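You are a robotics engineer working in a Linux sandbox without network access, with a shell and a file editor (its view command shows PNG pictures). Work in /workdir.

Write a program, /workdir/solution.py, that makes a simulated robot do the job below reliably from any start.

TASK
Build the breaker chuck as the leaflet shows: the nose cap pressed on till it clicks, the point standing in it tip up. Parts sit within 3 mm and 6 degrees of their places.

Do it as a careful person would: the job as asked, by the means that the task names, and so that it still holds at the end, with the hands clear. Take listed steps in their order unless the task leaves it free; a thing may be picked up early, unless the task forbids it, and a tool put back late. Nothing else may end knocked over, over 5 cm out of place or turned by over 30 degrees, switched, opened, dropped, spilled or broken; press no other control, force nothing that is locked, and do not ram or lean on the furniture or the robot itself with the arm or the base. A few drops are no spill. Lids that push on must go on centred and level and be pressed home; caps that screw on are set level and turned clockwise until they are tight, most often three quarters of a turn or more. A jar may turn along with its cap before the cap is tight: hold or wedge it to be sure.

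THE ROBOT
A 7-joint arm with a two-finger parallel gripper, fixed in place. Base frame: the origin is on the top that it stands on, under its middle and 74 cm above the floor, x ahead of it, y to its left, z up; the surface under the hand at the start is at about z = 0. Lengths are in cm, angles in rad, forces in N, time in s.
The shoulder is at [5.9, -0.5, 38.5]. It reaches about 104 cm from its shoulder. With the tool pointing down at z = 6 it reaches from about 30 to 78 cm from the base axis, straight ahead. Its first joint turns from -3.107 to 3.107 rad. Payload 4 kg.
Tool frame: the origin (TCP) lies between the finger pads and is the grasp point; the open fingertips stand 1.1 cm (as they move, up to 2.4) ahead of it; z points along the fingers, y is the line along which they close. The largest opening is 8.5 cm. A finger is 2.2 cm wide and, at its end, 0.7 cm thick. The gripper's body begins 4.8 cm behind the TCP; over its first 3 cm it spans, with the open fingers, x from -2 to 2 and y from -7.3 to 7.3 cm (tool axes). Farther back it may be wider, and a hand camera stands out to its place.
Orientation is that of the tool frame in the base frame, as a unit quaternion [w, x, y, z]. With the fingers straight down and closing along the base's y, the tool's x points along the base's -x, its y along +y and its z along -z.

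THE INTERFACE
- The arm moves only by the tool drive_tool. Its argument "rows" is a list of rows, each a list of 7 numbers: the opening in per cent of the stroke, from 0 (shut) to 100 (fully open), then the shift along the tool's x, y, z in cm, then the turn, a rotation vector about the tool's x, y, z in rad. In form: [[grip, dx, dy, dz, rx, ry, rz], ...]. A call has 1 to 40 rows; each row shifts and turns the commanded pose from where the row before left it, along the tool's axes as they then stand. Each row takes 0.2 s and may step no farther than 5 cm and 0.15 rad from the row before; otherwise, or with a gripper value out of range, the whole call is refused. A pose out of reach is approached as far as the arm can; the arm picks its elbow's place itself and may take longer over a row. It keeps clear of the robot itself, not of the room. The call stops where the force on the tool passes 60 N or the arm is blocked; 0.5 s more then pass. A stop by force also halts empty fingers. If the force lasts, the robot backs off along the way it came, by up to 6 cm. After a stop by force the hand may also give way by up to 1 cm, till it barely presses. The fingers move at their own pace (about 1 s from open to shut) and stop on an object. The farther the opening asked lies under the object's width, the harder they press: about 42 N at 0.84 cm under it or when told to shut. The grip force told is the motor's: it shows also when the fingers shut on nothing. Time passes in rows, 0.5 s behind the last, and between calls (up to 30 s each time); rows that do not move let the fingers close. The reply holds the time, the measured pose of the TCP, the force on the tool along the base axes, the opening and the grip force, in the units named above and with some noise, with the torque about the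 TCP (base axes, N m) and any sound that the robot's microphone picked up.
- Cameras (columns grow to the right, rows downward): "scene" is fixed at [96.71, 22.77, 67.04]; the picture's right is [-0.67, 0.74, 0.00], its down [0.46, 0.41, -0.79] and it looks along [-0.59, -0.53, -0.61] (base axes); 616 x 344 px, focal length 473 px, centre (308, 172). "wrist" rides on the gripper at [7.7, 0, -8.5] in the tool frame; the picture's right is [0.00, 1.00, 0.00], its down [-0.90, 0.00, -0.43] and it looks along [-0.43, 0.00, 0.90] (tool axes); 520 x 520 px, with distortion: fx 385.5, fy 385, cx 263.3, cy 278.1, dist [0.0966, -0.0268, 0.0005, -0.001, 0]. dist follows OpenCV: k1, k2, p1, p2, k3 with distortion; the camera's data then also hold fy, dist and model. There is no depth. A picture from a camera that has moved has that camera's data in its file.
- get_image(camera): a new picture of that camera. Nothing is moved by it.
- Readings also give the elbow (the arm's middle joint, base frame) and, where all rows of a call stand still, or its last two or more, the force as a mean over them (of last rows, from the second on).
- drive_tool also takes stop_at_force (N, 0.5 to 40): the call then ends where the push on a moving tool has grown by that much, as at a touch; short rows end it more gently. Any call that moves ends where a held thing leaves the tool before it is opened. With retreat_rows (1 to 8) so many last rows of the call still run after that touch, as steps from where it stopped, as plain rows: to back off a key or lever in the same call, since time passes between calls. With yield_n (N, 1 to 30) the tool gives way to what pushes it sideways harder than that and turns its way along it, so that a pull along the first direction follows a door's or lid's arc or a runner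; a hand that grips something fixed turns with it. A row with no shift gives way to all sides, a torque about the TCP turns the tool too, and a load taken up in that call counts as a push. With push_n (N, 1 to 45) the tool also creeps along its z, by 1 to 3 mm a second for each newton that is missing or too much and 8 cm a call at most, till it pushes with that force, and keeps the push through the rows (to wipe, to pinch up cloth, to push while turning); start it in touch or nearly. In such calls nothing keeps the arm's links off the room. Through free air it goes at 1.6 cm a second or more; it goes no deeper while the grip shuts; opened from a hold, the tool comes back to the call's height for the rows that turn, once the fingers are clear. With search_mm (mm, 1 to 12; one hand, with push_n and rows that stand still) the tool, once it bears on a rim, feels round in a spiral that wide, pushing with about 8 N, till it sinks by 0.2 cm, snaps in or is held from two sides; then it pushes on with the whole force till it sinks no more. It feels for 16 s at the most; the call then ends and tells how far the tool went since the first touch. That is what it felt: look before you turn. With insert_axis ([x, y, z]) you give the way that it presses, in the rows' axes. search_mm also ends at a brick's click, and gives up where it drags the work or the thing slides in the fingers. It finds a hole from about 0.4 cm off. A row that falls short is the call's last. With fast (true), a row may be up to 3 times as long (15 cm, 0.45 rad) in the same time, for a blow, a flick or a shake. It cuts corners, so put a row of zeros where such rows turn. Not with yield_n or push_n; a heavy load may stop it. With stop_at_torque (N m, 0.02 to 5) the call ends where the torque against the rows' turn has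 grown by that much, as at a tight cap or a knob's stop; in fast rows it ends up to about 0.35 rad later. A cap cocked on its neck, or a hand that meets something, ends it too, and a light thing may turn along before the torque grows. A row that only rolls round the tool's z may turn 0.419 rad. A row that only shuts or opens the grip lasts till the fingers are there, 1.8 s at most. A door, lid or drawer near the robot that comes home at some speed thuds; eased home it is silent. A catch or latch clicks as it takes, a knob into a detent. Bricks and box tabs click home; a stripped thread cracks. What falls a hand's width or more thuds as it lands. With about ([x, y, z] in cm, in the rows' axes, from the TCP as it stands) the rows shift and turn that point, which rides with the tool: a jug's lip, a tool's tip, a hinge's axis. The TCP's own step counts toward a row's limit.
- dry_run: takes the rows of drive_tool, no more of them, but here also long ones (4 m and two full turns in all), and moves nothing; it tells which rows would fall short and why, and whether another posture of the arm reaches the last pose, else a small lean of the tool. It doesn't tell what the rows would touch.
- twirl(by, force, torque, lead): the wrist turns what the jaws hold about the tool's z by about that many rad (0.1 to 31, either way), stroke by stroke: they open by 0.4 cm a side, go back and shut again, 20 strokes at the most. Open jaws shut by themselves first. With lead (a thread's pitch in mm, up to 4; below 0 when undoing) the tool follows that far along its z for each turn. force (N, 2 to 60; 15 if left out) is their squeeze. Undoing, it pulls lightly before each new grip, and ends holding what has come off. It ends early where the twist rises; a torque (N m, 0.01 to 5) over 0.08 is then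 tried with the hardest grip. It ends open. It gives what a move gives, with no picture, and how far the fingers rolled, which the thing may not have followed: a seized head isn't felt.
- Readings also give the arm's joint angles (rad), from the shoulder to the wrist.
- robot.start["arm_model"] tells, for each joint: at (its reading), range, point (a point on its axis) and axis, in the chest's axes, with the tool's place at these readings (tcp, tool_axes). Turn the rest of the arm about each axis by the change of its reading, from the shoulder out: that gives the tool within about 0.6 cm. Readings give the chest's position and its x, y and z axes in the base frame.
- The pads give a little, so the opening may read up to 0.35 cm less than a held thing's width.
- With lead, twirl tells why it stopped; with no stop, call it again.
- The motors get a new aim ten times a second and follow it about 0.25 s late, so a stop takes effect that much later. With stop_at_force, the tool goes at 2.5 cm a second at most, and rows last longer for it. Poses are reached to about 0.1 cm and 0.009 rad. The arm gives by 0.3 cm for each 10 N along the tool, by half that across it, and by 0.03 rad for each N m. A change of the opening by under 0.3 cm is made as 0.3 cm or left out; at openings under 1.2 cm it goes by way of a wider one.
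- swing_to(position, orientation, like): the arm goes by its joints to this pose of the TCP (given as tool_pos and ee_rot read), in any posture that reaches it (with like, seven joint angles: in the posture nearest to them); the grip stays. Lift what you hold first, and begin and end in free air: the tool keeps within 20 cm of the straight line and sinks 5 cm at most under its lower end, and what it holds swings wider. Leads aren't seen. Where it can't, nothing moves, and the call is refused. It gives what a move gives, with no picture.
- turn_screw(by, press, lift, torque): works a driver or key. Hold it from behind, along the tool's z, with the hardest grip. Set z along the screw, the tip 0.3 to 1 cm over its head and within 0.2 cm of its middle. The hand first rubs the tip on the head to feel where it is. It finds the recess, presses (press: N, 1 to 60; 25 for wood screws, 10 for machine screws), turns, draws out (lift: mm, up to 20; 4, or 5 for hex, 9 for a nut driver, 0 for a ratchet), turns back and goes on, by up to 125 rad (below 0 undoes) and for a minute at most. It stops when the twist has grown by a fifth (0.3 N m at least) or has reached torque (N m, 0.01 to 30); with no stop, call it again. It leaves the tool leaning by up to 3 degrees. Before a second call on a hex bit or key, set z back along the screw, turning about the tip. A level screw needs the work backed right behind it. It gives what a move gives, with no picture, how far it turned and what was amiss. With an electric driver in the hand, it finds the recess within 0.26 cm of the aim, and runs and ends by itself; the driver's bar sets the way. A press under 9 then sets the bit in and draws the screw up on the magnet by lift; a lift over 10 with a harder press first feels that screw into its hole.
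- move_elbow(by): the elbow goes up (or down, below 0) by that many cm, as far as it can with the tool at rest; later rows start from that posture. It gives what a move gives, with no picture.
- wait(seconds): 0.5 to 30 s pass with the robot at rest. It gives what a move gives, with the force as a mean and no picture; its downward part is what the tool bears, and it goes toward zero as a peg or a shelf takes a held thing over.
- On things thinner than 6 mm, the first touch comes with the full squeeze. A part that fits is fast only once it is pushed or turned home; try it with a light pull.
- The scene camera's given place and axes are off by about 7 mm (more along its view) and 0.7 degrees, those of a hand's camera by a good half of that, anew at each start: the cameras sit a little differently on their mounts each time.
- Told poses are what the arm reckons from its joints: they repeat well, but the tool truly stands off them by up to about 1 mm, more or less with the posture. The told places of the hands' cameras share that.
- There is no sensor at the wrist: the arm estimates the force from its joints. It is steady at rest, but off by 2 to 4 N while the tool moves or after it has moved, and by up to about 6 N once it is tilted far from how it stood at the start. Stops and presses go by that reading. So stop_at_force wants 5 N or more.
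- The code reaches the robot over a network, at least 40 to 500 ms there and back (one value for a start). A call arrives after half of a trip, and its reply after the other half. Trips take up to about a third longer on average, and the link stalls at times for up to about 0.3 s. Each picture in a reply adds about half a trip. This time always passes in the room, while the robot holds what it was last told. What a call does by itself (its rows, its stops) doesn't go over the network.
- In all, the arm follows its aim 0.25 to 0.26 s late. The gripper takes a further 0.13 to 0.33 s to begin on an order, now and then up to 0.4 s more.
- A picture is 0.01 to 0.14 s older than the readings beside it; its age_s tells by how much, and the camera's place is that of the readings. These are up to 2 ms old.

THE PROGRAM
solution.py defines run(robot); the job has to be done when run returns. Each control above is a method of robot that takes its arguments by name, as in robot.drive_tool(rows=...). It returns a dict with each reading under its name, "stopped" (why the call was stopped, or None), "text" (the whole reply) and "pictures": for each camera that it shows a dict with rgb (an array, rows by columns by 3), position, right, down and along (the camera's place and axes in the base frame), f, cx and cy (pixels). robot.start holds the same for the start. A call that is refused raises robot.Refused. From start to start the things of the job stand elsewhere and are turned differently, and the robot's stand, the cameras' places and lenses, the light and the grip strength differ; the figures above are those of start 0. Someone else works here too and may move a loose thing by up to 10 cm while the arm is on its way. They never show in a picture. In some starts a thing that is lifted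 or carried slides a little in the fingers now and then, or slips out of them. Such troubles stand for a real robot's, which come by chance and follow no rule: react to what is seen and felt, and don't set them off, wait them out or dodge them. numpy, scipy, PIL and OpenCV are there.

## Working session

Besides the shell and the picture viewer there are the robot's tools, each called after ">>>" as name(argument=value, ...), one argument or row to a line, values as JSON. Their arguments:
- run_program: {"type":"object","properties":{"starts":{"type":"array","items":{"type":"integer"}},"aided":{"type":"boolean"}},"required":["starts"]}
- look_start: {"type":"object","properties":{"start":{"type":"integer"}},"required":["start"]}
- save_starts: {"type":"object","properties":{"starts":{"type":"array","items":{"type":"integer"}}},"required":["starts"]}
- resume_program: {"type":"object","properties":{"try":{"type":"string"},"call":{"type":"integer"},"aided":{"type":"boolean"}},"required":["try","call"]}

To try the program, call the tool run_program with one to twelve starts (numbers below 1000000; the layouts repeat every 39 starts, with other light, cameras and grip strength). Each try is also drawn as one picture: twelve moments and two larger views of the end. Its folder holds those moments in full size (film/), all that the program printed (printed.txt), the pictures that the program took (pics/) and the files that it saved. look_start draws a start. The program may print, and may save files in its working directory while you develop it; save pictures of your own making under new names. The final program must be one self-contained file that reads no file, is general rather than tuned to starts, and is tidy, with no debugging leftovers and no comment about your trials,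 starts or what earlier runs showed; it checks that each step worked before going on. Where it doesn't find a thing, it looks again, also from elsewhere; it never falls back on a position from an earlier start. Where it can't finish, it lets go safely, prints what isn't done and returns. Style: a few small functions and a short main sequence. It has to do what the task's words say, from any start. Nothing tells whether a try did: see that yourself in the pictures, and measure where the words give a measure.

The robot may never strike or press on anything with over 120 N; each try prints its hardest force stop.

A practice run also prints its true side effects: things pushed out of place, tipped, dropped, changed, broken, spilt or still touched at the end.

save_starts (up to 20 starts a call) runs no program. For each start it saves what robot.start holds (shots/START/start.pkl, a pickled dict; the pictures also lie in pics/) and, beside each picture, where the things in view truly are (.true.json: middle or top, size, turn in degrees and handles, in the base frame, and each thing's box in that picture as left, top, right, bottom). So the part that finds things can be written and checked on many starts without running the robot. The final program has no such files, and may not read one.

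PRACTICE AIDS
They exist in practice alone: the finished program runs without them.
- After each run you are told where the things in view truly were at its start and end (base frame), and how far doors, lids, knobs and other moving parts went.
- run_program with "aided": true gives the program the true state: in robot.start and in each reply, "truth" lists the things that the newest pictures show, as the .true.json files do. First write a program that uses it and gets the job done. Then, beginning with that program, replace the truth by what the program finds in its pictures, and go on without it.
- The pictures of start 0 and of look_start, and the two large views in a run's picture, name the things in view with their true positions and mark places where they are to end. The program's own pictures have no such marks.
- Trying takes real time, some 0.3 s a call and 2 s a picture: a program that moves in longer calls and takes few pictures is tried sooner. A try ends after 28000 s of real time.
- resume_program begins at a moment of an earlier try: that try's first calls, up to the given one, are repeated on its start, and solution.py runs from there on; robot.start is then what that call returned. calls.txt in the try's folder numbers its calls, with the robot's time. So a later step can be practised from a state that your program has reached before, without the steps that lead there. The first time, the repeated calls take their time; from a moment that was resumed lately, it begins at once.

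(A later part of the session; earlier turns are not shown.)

View /workdir/view/a.png

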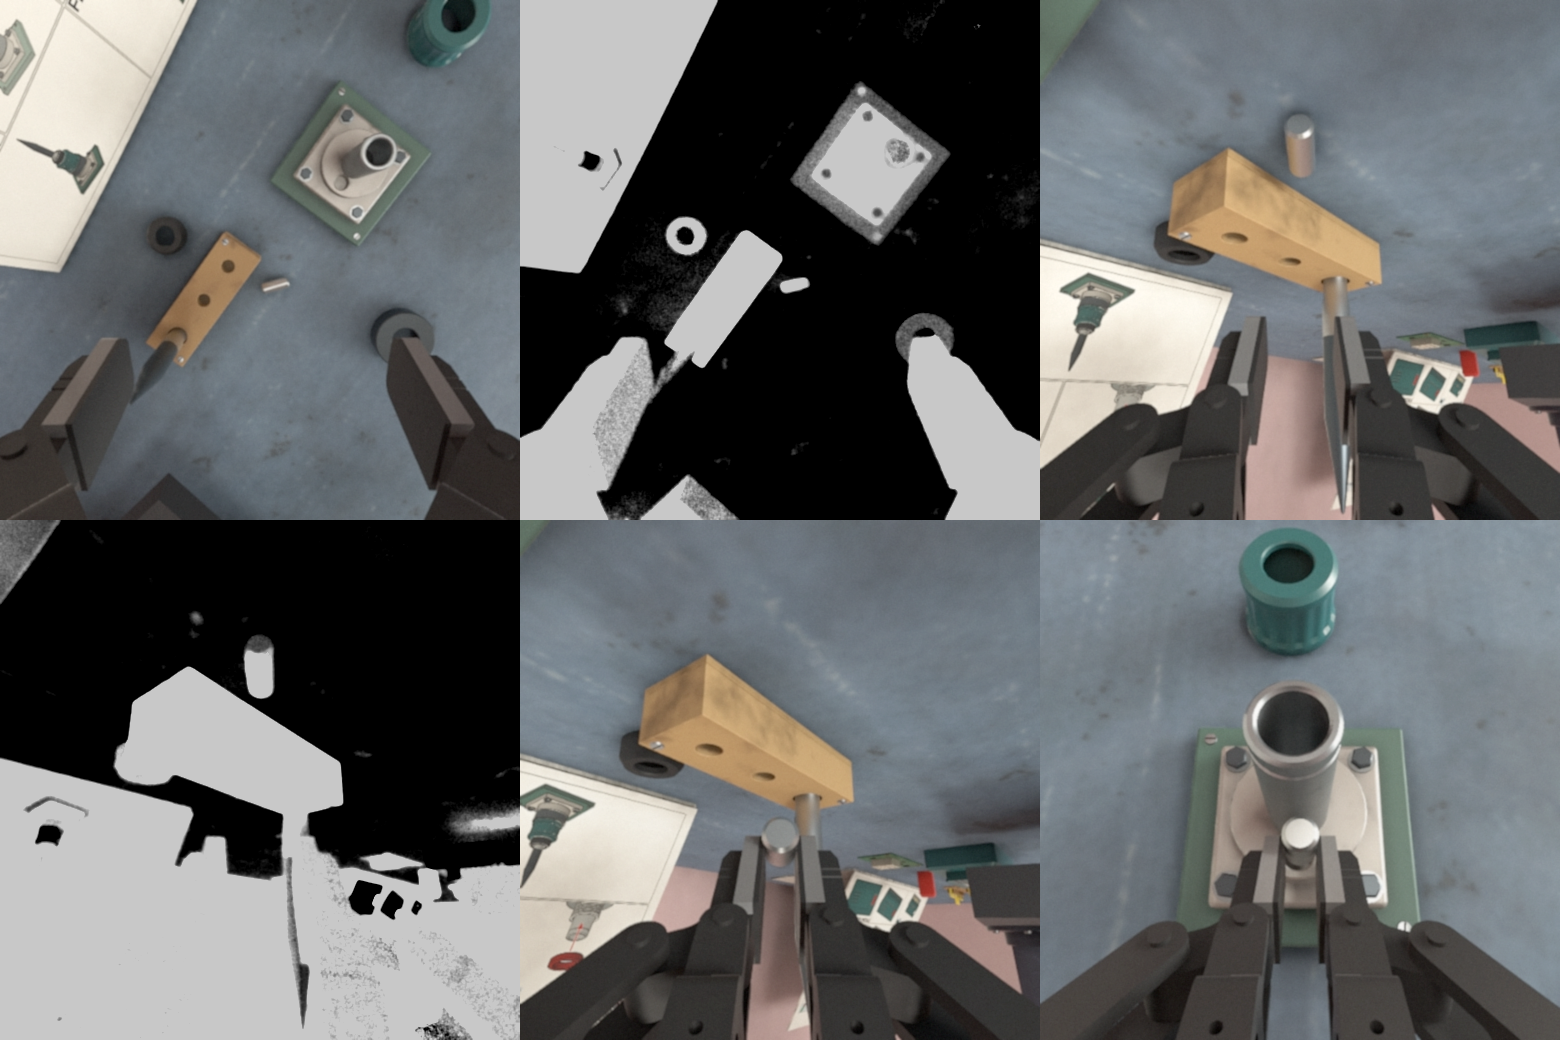

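```bash
cd /workdir && ls && wc -l src/* && cat src/10_head.py src/20_shape.py src/25_things.py
```

```text
dev
pics
runs
shots
solution.py
src
src_v1
start0
view
   72 src/10_head.py
  106 src/20_shape.py
  109 src/25_things.py
  116 src/30_view.py
  154 src/35_find.py
  112 src/40_hand.py
  127 src/50_arm.py
  146 src/60_survey.py
  339 src/70_job.py
 1281 total
"""Builds the breaker chuck: rollers, locking ring, spring, buffer ring, sleeve, nose cap, point.

Lengths are in cm. A pose is a 4x4 matrix; a part's origin is the middle of its foot, z up its axis.
"""
from collections import namedtuple
from contextlib import suppress
from copy import copy
from dataclasses import dataclass, field, replace
from functools import cached_property
from itertools import product

import cv2
import numpy as np
from scipy.optimize import least_squares
from scipy.spatial import ConvexHull
from scipy.spatial.transform import Rotation


# ---------------------------------------------------------------- geometry

X, Y, Z = np.eye(3)
DEG = np.pi / 180


def unit(v):
    return v / (np.linalg.norm(v, axis=-1, keepdims=True) + 1e-12)


def wrap(angle):
    return (angle + np.pi) % (2 * np.pi) - np.pi


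def pose(place=(0, 0, 0), turn=(0, 0, 0)):
    """The pose with this origin and this rotation vector or matrix."""
    T = np.eye(4)
    turn = np.array(turn, float)
    T[:3, :3], T[:3, 3] = turn if turn.ndim == 2 else cv2.Rodrigues(turn)[0], place
    return T


def inv(T):
    return pose(-T[:3, 3] @ T[:3, :3], T[:3, :3].T)


def apply(T, points):
    return np.asarray(points, float) @ T[:3, :3].T + T[:3, 3]


def shifted(T, by):
    return pose(T[:3, 3] + by, T[:3, :3])


def turn_between(A, B):
    """The rotation vector from A to B, in A's axes."""
    return Rotation.from_matrix(A[:3, :3].T @ B[:3, :3]).as_rotvec()


def heading(v):
    return np.arctan2(v[1], v[0])


def level(angle):
    return np.array([np.cos(angle), np.sin(angle), 0])


def apart(A, B):
    return np.linalg.norm(A[:3, 3] - B[:3, 3])


def lean(T):
    """The angle between a pose's z axis and the vertical."""
    return np.arccos(np.clip(T[2, 2], -1, 1))


# ---------------------------------------------------------------- shapes

def circle(r, z, x=0.0, y=0.0):
    """Edge samples (place, direction) of a level circle."""
    a = np.linspace(0, 2 * np.pi, int(12 + 12 * r), endpoint=False)
    return np.c_[x + r * np.cos(a), y + r * np.sin(a), z + 0 * a, -np.sin(a), np.cos(a), 0 * a]


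def segment(a, b):
    a, b = np.array(a, float), np.array(b, float)
    n = int(3 + 1.6 * np.linalg.norm(b - a))
    return np.c_[np.linspace(a, b, n + 2)[1:-1], np.tile(unit(b - a), (n, 1))]


def polygon(*corners):
    return np.vstack([segment(corners[i - 1], c) for i, c in enumerate(corners)])


def rectangle(x, y, z):
    return polygon((x, y, z), (-x, y, z), (-x, -y, z), (x, -y, z))


def painted(colour, samples, count=12):
    """Swatches (place, colour) along these edge samples."""
    picks = np.linspace(0, len(samples), count, endpoint=False).astype(int)
    return np.c_[samples[picks, :3], np.tile(colour, (count, 1))]


def outside(*gaps):
    """Signed distance from a solid, given the gaps to its sides."""
    gaps = np.array(gaps)
    return np.linalg.norm(np.maximum(gaps, 0), axis=0) + np.minimum(gaps.max(0), 0)


@dataclass
class Drum:
    """An upright cylinder, maybe with a bore."""
    r: float
    z0: float
    z1: float
    bore: float = -9.0
    x: float = 0.0
    y: float = 0.0

    def distance(self, P):
        r = np.hypot(P[..., 0] - self.x, P[..., 1] - self.y)
        return outside(np.maximum(r - self.r, self.bore - r), self.z0 - P[..., 2], P[..., 2] - self.z1)

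    def corners(self):
        return np.vstack([circle(self.r, z, self.x, self.y)[:, :3] for z in (self.z0, self.z1)])

    def flanks(self, eye):
        """The two lines that bound it as seen from the eye."""
        way = eye - [self.x, self.y, eye[2]]
        spread = np.arccos(min(1, self.r / np.linalg.norm(way)))
        feet = [[self.x, self.y, 0] + self.r * level(heading(way) + s * spread) for s in (1, -1)]
        return np.vstack([segment(f + self.z0 * Z, f + self.z1 * Z) for f in feet])


class Hull:
    """The convex solid with these corners."""

    def __init__(self, points):
        self.points = np.array(list(points), float)
        self.sides = np.unique(ConvexHull(self.points).equations.round(6), axis=0)

    def distance(self, P):
        return outside(*np.moveaxis(P @ self.sides[:, :3].T + self.sides[:, 3], -1, 0))

    def corners(self):
        return self.points


def block(x, y, z):
    return Hull(product((-x, x), (-y, y), (0, z)))


@dataclass(eq=False)
class Shape:
    """Solids, their sharp edges, round walls whose outline shows, and swatches of colour."""
    name: str
    solids: list
    edges: list = field(default_factory=list)
    walls: list = field(default_factory=list)
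    swatches: list = field(default_factory=list)
    yaw_span: float = 0.0       # half the turn about the vertical after which it looks the same
    rests: tuple = (np.eye(4),)     # how it may rest on the bench, the likeliest way first

    @cached_property
    def size(self):
        return np.linalg.norm(np.ptp(np.vstack([s.corners() for s in self.solids]), axis=0)) / 2

    def distance(self, P):
        return np.min([s.distance(P) for s in self.solids], axis=0)

    def hides(self, eye, P):
        steps = np.r_[0.12:1:0.12, 1:14:0.3][:, None, None]
        return (self.distance(P + steps * unit(eye - P)) < -0.03).any(0)

    def outline(self, eye):
        """The edge samples that show from the eye."""
        lines = [w.flanks(eye) for w in self.walls if np.hypot(eye[0] - w.x, eye[1] - w.y) > w.r + 2]
        samples = np.vstack(self.edges + lines)
        return samples[~self.hides(eye, samples[:, :3])]


# ---------------------------------------------------------------- the things

# Colours are log(red/green), log(blue/green) and log(brightness), all relative to the bench.
BENCH, PAPER, STEEL = (0, 0, 0), (0.17, -0.17, 0.6), (0.17, -0.13, 0.2)
GREEN, TEAL, RED = (-0.03, -0.19, -0.2), (-0.3, -0.11, -0.3), (0.95, -0.2, -0.2)
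ORANGE, GREY, BLACK = (0.4, -0.47, 0), (0.09, -0.07, -0.45), (0.12, -0.1, -0.62)

TUBE_TOP, POCKET_X = 11.0, 2.0

SPINDLE = Shape(
    "spindle", [block(5.44, 5.44, 1.05), block(3.8, 3.8, 2.2), Drum(2.9, 0, 3.6), Drum(1.3, 0, TUBE_TOP)],
    [rectangle(5.44, 5.44, 1.05), rectangle(3.8, 3.8, 2.2), circle(2.9, 3.6), circle(0.96, TUBE_TOP)]
    + [circle(0.655, 3.6, s * POCKET_X) for s in (1, -1)]
    + [circle(0.51, 2.48, x, y) for x, y in product((3.05, -3.05), repeat=2)]
    + [circle(0.33, 1.1, c, c) for c in (4.75, -4.75)],
    [Drum(1.29, 4.6, 9.6)],
    [painted(GREEN, rectangle(4.8, 4.8, 1.05), 16), painted(STEEL, circle(2.9, 3), 8)], np.pi / 2)

RACK = Shape("rack", [block(6.72, 2.18, 3.02)], [rectangle(6.72, 2.18, 3.02), rectangle(6.72, 2.18, 0)], [],
             [painted(ORANGE, rectangle(5.8, 1.4, 3.02), 16)], np.pi / 2)


def leaflet_frame(inset):
    corners = [(s * (21.1 - inset), 15.2 + t * (15.2 - inset)) for s, t in ((1, 1), (-1, 1), (-1, -1), (1, -1))]
    return polygon(*((x, -9.6 + 0.49 * up, 0.2 + 0.872 * up) for x, up in corners))


LEAFLET = Shape(
    "leaflet", [Hull((x, y, z) for x in (-21.1, 21.1) for y, z in ((-9.7, 0), (5.3, 26.7), (9.7, 0)))],
    [leaflet_frame(0)], [],
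    [painted(PAPER, leaflet_frame(2), 24), painted(BENCH, segment((-21, -13, 0), (21, -13, 0)), 8)], np.pi)

STAND = Shape("robot's stand", [Hull(product((-10, 12), (-13.5, 21.5), (0, 10))), Drum(9, 0, 10),
                                Drum(5.5, 0, 42, x=6), Drum(3.5, 0, 120, x=-5.5, y=17.5)])
UNSEEN = Shape("room not yet seen", [block(200, 200, 27)])


@dataclass
class Grip:
    """A way to hold a part, told as if it stood upright."""
    width: float                # between the finger pads
    low: float                  # how far over its foot the fingertips end
    tilts: tuple = (12, 0, 24, 36, 44, 52, 60, -12, -24, -36)      # of the tool in degrees, the best first
    squeeze: float = 1.0        # how far under the width the fingers are told to shut
    spare: float = 2.0          # how far over the width they open
    offset: float = 0.0         # of the TCP from the part's axis, along the line of closing
    bite: float = 2.0           # how far past the axis the pads may reach
    drop: float | None = 0.0    # how far over its seat it is let go; None if the grip only serves to carry


@dataclass(eq=False, kw_only=True)
class Part(Shape):
    width: float
    height: float
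    grips: list                 # for when it stands, the best first
    side_grips: list            # for when it lies
    seat: float                 # height of its foot when it is in place
    entry: float = TUBE_TOP     # height of the rim that its foot has to pass
    two_way: bool = False       # both ends are alike
    in_rack: tuple = ()         # the place of its foot in the rack

    def __post_init__(self):
        self.flip = pose(self.height * Z, np.pi * X)
        lying = pose(self.width / 2 * Z, np.pi / 2 * Y) @ pose(-self.height / 2 * Z)
        if self.height > self.width:
            self.rests = [lying, np.eye(4)]
        else:
            self.rests = [np.eye(4), lying] + [self.flip] * (not self.two_way)
        beside = [segment((0, y, 0), (0, y, self.height / 2)) for y in np.array([1, -1]) * (self.width / 2 + 1.2)]
        self.swatches.append(painted(BENCH, np.vstack(beside), 4))


def ring_part(name, colour, width, height, rims, grips, **handling):
    """A ring; its rims (radius, height) begin with the outer and the inner one of its top face."""
    r, top, bore = width / 2, rims[0][0], min(rim[0] for rim in rims)
    solids = [Drum(r - 0.05, 0.1, height - 0.3, bore + 0.05), Drum(top, 0.1, height - 0.03, bore + 0.12)]
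    return Part(name, solids, [circle(*rim) for rim in rims], [Drum(r - 0.02, 0.2, height - 0.4)],
                [painted(colour, circle((top + rims[1][0]) / 2, height - 0.2), 10)], width=width, height=height,
                grips=grips, side_grips=[replace(grips[-1], tilts=(44, 52, 60, -36, 90))], **handling)


ROLLERS = [Part(name, [Drum(0.6, 0.15, 2.65), Drum(0.47, 0, 2.8)],
                [circle(0.45, 2.8), circle(0.6, 2.65), circle(0.6, 0.15)], [Drum(0.6, 0.2, 2.6)],
                [painted(STEEL, segment((0, 0, 0), (0, 0, 2.8)), 7)], width=1.2, height=2.8,
                grips=[Grip(1.2, 1.25, (-15, -12, -20, -25, -30, -35), bite=0.5)],
                side_grips=[Grip(1.2, 0.7, (-35, -45, 45, 55, -60, -90, 90), spare=1.2, bite=0.5, drop=0.55)],
                seat=2.4, entry=3.6, two_way=True, in_rack=(x, 0, 2))
           for name, x in (("first locking roller", 4.36), ("second locking roller", 0.21))]
RING = ring_part("locking ring", GREY, 5.97, 2.1, [(2.94, 2.07), (1.35, 2.07), (2.95, 0.07), (2.66, 0.08)],
                 [Grip(5.97, 1.1)], seat=3.6)
SPRING = ring_part("coil spring", STEEL, 3.6, 2.4, [(1.79, 2.4), (1.43, 2.4), (1.75, 0.11)],
                   [Grip(3.6, 0.5)], seat=5.7, two_way=True)
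BUFFER = ring_part("buffer ring", RED, 4.0, 1.1, [(1.87, 1.1), (1.42, 1.11), (2.0, 0.11), (1.33, 0.08)],
                   [Grip(1.1, 0.5, (0,), spare=1.0, offset=1.45, drop=2.45), Grip(4.0, 0.15, squeeze=0.8, drop=None)],
                   seat=8.1, two_way=True)
SLEEVE = ring_part("grip sleeve", TEAL, 5.35, 4.0,
                   [(2.37, 4.0), (1.36, 3.92), (2.65, 3.69), (2.63, 0.03), (2.04, 0.08)], [Grip(5.35, 1.8)], seat=5.7)
CAP = ring_part("nose cap", BLACK, 3.8, 1.7, [(1.59, 1.7), (1.04, 1.72), (1.9, 0.08), (1.44, 0.08)],
                [Grip(3.8, 0.3, squeeze=0.27, drop=0.2)], seat=9.8)
POINT = Part("point", [Drum(0.9, 0.1, 12.2), Drum(0.45, 12, 16)], [circle(0.9, 6.4), circle(0.88, 0.1)],
             [Drum(0.9, 3.2, 11.4)],
             [painted(BLACK, segment((0, 0, 7), (0, 0, 14)), 6), painted(STEEL, segment((0, 0, 1), (0, 0, 6)), 4)],
             width=1.8, height=16.0, grips=[Grip(1.8, 9.3)],
             side_grips=[Grip(1.8, 5.85, (-35, -45, 45, 55, 65, -60, -90, 90), spare=1.4, bite=0.78, drop=0.6)],
             seat=6.0, entry=11.5, in_rack=(-4.35, 0, 0.4))

STEPS = [*ROLLERS, RING, SPRING, BUFFER, SLEEVE, CAP, POINT]
```

```bash
cd /workdir && cat src/30_view.py src/35_find.py
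```

```text
# ---------------------------------------------------------------- pictures

def sample(image, uv, mode=cv2.INTER_LINEAR):
    """The image's values at pixels uv; zero off the picture."""
    flat = np.clip(uv, -9, 9999).astype(np.float32).reshape(-1, 2)
    grid = np.resize(flat, (len(flat) // 1000 + 1, 1000, 2))
    values = cv2.remap(image, grid, None, mode).reshape(-1, *image.shape[2:])
    return values[:len(flat)].reshape(uv.shape[:-1] + image.shape[2:])


def edge_directions(tone):
    """Per pixel: the doubled angle of its edge as a vector, of length 1 where the edge is clear."""
    gx, gy = (cv2.Sobel(tone, cv2.CV_32F, *d, scale=1 / 8) for d in ((1, 0), (0, 1)))
    xx, yy, xy = (gx * gx).sum(2), (gy * gy).sum(2), (gx * gy).sum(2)
    return np.dstack([xx - yy, 2 * xy]) / (xx + yy + 0.025 ** 2)[..., None]


def bench_relative(rgb):
    """The picture's colours relative to that of the bench, which is the bluest large area."""
    r, g, b = np.moveaxis(np.log(cv2.GaussianBlur(rgb, (0, 0), 0.7) + 6), -1, 0)
    colour = np.dstack([r - g, b - g, (r + g + b) / 3])
    blueness = 2 * b - r - g - (colour[..., 2] < np.percentile(colour[..., 2], 20))
    return colour - np.median(colour[blueness >= np.percentile(blueness, 75)], axis=0)


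class View:
    """A picture with its camera's pose and lens. `blind` marks the pixels to ignore."""

    def __init__(self, picture):
        axes = np.array([picture[k] for k in ("right", "down", "along")]).T
        self.camera = pose(picture["position"], Rotation.from_matrix(axes).as_matrix())
        self.focal = np.array([picture["f"], picture.get("fy", picture["f"])])
        self.centre = np.array([picture["cx"], picture["cy"]])
        self.dist = np.array(picture.get("dist", np.zeros(5)), float)
        self.rgb = picture["rgb"].astype(np.float32)
        self.tone = cv2.GaussianBlur(np.sqrt(self.rgb / np.median(self.rgb) + 0.04), (0, 0), 0.7)
        self.colour = bench_relative(self.rgb)
        self.grain = edge_directions(self.tone)
        warmth = (self.colour[..., 0] - self.colour[..., 1] - 0.06) / 0.16
        self.warmth = np.maximum(warmth, (self.rgb[..., 0] - 235) / 10).clip(0, 1)      # steel is 1, the bench 0
        self.blind = np.zeros(self.rgb.shape[:2], np.uint8)

    @property
    def eye(self):
        return self.camera[:3, 3]

    def pixel_size(self, place):
        return np.linalg.norm(place - self.eye) / self.focal[0]

    def project(self, P):
        Q = (P - self.eye) @ self.camera[:3, :3]
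        depth = np.maximum(Q[..., 2], 1e-3)
        x, y = Q[..., 0] / depth, Q[..., 1] / depth
        k1, k2, p1, p2, k3 = self.dist
        r = np.minimum(x * x + y * y, 2)
        bent = [x * k + 2 * p1 * x * y + p2 * (r + 2 * x * x), y * k + p1 * (r + 2 * y * y) + 2 * p2 * x * y]
        return np.stack(bent, -1) * self.focal + self.centre

    def shows(self, uv):
        return sample(1 - self.blind, uv, cv2.INTER_NEAREST) > 0

    def without(self, things, rim=1):
        """A copy that is blind where these (shape, pose) things are."""
        view = copy(self)
        view.blind = np.zeros_like(self.blind)
        for shape, T in things:
            for solid in shape.solids:
                P = apply(T, solid.corners())
                P = P[(P - self.eye) @ self.camera[:3, 2] > 0.5]
                if len(P):
                    uv = np.clip(self.project(P), -3000, 3000).round().astype(np.int32)
                    cv2.fillConvexPoly(view.blind, cv2.convexHull(uv), 1)
        view.blind = cv2.dilate(view.blind, np.ones((2 * rim + 1,) * 2)) | self.blind
        return view

    def trace(self, samples):
        """Pixels and picture normals of edge samples."""
        uv = self.project(samples[..., :3])
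        along = unit(self.project(samples[..., :3] + 0.01 * samples[..., 3:]) - uv)
        return uv, along[..., ::-1] * [1, -1]

    def mean_shown(self, values, uv):
        shown = self.shows(uv)
        return (values * shown).sum(-1) / np.maximum(shown.sum(-1), 0.5 * shown.shape[-1])

    def support(self, samples, blur=0.0):
        """How well picture edges follow the samples (last axis but one): 1 at best, 0 by chance."""
        uv, n = self.trace(samples)
        grain = sample(cv2.GaussianBlur(self.grain, (0, 0), blur) if blur else self.grain, uv)
        nx, ny = n[..., 0], n[..., 1]
        return self.mean_shown(grain[..., 0] * (nx * nx - ny * ny) + grain[..., 1] * 2 * nx * ny, uv)

    def likeness(self, places, colours):
        """How well the picture has these colours at these places (last axis but one), from 0 to 1."""
        uv = self.project(places)
        leeway = np.c_[0.07 + 0.25 * np.abs(colours[:, :2]), np.full(len(colours), 0.4)]
        misfit = (((sample(self.colour, uv) - colours) / leeway) ** 2).sum(-1)
        return self.mean_shown(np.exp(-0.5 * misfit), uv)

    def nearest_edges(self, samples, reach):
        """For each sample: the edge pixel found within reach, the normal, and a weight."""
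        uv, n = self.trace(samples)
        steps = np.arange(-reach - 1.5, reach + 1.6, 0.5)
        across, along = uv[:, None] + steps[:, None] * n[:, None], n[:, None, ::-1] * [1, -1]
        profile = np.mean([sample(self.tone, across + k * along) for k in (-1.5, 0, 1.5)], axis=0)
        slope = np.linalg.norm(profile[:, 2:] - profile[:, :-2], axis=2)
        before, here, after, steps = slope[:, :-2], slope[:, 1:-1], slope[:, 2:], steps[2:-2]
        peaks = here * (here >= before) * (here >= after) * np.exp(-0.5 * (steps / reach) ** 2)
        best = np.arange(len(uv)), peaks.argmax(1)
        bend = np.minimum(before[best] - 2 * here[best] + after[best], -1e-6)
        found = uv + (steps[best[1]] + 0.25 * (before[best] - after[best]) / bend)[:, None] * n
        weight = np.clip((peaks[best] - 0.012) / 0.04, 0, 1) * self.shows(uv + 3 * n) * self.shows(uv - 3 * n)
        return found, n, weight


# ---------------------------------------------------------------- finding things in pictures

Find = namedtuple("Find", "merit pose")


def better(a, b):
    return b if b.merit > a.merit else a


def placed(samples, T):
    """Edge samples moved by a pose or by a stack of poses."""
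    R = np.swapaxes(T[..., :3, :3], -1, -2)
    return np.concatenate([samples[:, :3] @ R + T[..., None, :3, 3], samples[:, 3:] @ R], axis=-1)


def poses(twists):
    """A stack of poses from rows of shift and rotation vector."""
    T = np.tile(np.eye(4), (len(twists), 1, 1))
    T[:, :3, :3], T[:, :3, 3] = Rotation.from_rotvec(twists[:, 3:]).as_matrix(), twists[:, :3]
    return T


def grid(spans, steps):
    """All combinations of multiples of each step that cover each span either way."""
    axes = [s * np.arange(-round(span / s), round(span / s) + 1) for span, s in zip(spans, steps)]
    return np.stack(np.meshgrid(*axes, indexing="ij"), -1).reshape(-1, len(axes))


def seen(view, shape, T):
    """The shape's edge samples that face the camera when it has pose T, in its own frame."""
    return shape.outline(apply(inv(T), view.eye))


def edge_match(view, shape, T):
    return view.support(placed(seen(view, shape, T), T))


def merit(view, shape, T):
    """How well the picture shows the shape's edges and colours at this pose, from 0 to 1."""
    swatches = np.vstack(shape.swatches)
    colour = view.likeness(apply(T, swatches[:, :3]), swatches[:, 3:])
    return np.sqrt(max(edge_match(view, shape, T), 0) * colour)


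def in_sight(view, shape, T):
    return view.shows(view.project(apply(T, seen(view, shape, T)[:, :3]))).mean() > 0.85


def settle(scenes, start, spread, reaches=(3, 2, 1.5)):
    """Fits parameters so that model edges lie on picture edges.

    scenes(x) lists (view, shape, pose) for parameters x; `spread` is how far they may be from `start`.
    """
    x, spread = np.array(start, float), np.maximum(spread, 1e-5)
    for reach in reaches:
        marks = []
        for view, shape, T in scenes(x):
            samples = seen(view, shape, T)
            marks.append((samples[:, :3], *view.nearest_edges(placed(samples, T), reach)))

        def misses(y):
            return np.concatenate([((view.project(apply(T, P)) - found) * n).sum(1)
                                   for (view, _, T), (P, found, n, _) in zip(scenes(y), marks)])

        trust, first, step = np.concatenate([m[3] for m in marks]), misses(x), np.zeros(len(x))
        slopes = np.array([misses(x + d) - first for d in np.diag(spread * 1e-3)]).T / 1e-3
        for _ in range(6):
            weight = trust / (1 + ((first + slopes @ step) / (0.35 * reach)) ** 2) / 2
            step = -np.linalg.solve(slopes.T * weight @ slopes + np.eye(len(x)),
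                                    slopes.T @ (weight * first) + (x - start) / spread)
        x = x + step * spread
    return x


def fit(view, shape, T, span, pivot=None):
    """The pose that puts the shape's edges on the picture's.

    It differs from T by about `span` at most: shifts along and turns about the axes of the pivot.
    """
    pivot = T if pivot is None else pivot
    local = inv(pivot) @ T
    step = 2.5 * view.pixel_size(pivot[:3, 3])
    twists = grid(span, [step] * 3 + [step / shape.size] * 3)
    support = view.support(placed(seen(view, shape, T), pivot @ poses(twists) @ local), blur=1.2)
    best = twists[np.argmax(support - 0.02 * ((twists / np.maximum(span, 1e-5)) ** 2).sum(1))]

    def moved(x):
        return pivot @ pose(x[:3], x[3:]) @ local

    return moved(settle(lambda x: [(view, shape, moved(x))], best, span))


def find_by_edges(view, shape, rest, places, step):
    """The best of the poses near these places, by colours first and then by edges."""
    yaw_span = shape.yaw_span if abs(rest[2, 2]) > 0.9 else np.pi
    yaws, swatches = grid([yaw_span], [0.16])[:, 0], np.vstack(shape.swatches)
    colour = np.array([view.likeness(places[:, None] + apply(pose(turn=a * Z) @ rest, swatches[:, :3]),
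                                     swatches[:, 3:]) for a in yaws])
    which, where = np.unravel_index(np.argsort(-colour, axis=None)[:1500], colour.shape)
    stack = poses(np.c_[places[where], np.outer(yaws[which], Z)])
    from_above = placed(shape.outline(apply(inv(rest), 500 * Z)), rest)
    blur = max(0.8, 0.4 * step / view.pixel_size(places[where[0]]))
    promise = colour[which, where] * (0.1 + np.maximum(view.support(placed(from_above, stack), blur), 0))
    for _ in range(3):
        pivot = stack[promise.argmax()]
        promise[np.linalg.norm(places[where] - pivot[:3, 3], axis=1) < 0.5 * shape.size] = -1
        T = fit(view, shape, pivot @ rest, [step, step, 0, 0, 0, min(yaw_span, 0.12)], pivot)
        yield T, merit(view, shape, T)


def patch_match(view, roller, T):
    """How well a roller at each of these poses fills a steel patch of its own on the bench: 1 at best."""
    foot, axis = T[:, None, :3, 3], T[:, None, :3, 2]
    side = unit(np.cross(axis, foot - view.eye))
    ahead = unit(np.cross(foot - view.eye, side))
    bulge = 0.5 * np.linalg.norm(np.cross(axis, ahead), axis=-1, keepdims=True)
    spine = foot + np.linspace(0.15, roller.height - 0.15, 6)[:, None] * axis
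    core = [spine + k * side for k in (-0.45, 0, 0.45)]
    rim = [spine[:, 1:5] + k * side for k in (-0.9, -0.7, 0.7, 0.9)]
    rim += [spine[:, [end]] + sign * (bulge + gap) * ahead + k * side
            for end, sign in ((0, -1), (-1, 1)) for gap in (0.3, 0.5) for k in (-0.3, -0.1, 0.1, 0.3)]
    core, rim = (view.project(np.concatenate(points, axis=1)) for points in (core, rim))
    return view.mean_shown(sample(view.warmth, core), core) + sample(1 - view.warmth, rim).mean(-1) - 1


def find_by_patch(view, roller, rest, places, step):
    """The best pose of a roller near these places; its reflections would mislead a fit by edges."""
    def matches(options):
        return patch_match(view, roller, poses(options @ np.eye(6)[[0, 1, 5]]) @ rest)

    uv = view.project(places + apply(rest, roller.height / 2 * Z))
    places = places[np.argsort(-sample(view.warmth - cv2.blur(view.warmth, (61, 61)), uv))[:1500]]
    turn = 0.3 * (rest[2, 2] < 0.5)
    options = np.vstack([places + yaw * Z for yaw in np.unique(turn * np.arange(11))])
    for fineness in (3, 9):
        options = options[matches(options).argmax()] + grid([3] * 3, [1] * 3) * [step, step, turn] / fineness
    match = matches(options)
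    x, y, yaw = options[match > match.max() - 0.02].mean(0)
    yield pose([x, y, 0], yaw * Z) @ rest, max(match.max(), 0) ** 2


def find(view, shape, near, radius, rests=(np.eye(4),)):
    """The best pose on the bench within the radius, and its merit. The likeliest way to rest comes first."""
    step, way = max(shape.size / 9, 0.3), find_by_patch if shape in ROLLERS else find_by_edges
    places = grid([radius] * 2, [step] * 2)
    places = np.c_[places[np.hypot(*places.T) < radius + step] + near[:2]] @ np.eye(2, 3)
    places, best = places[view.shows(view.project(places))], Find(0.0, None)
    for i, rest in enumerate(rests):
        if len(places) and best.merit < 0.65:
            for T, quality in way(view, shape, rest, places, step):
                best = better(best, Find(quality - 0.05 * (i > 0), T))
    return best
```

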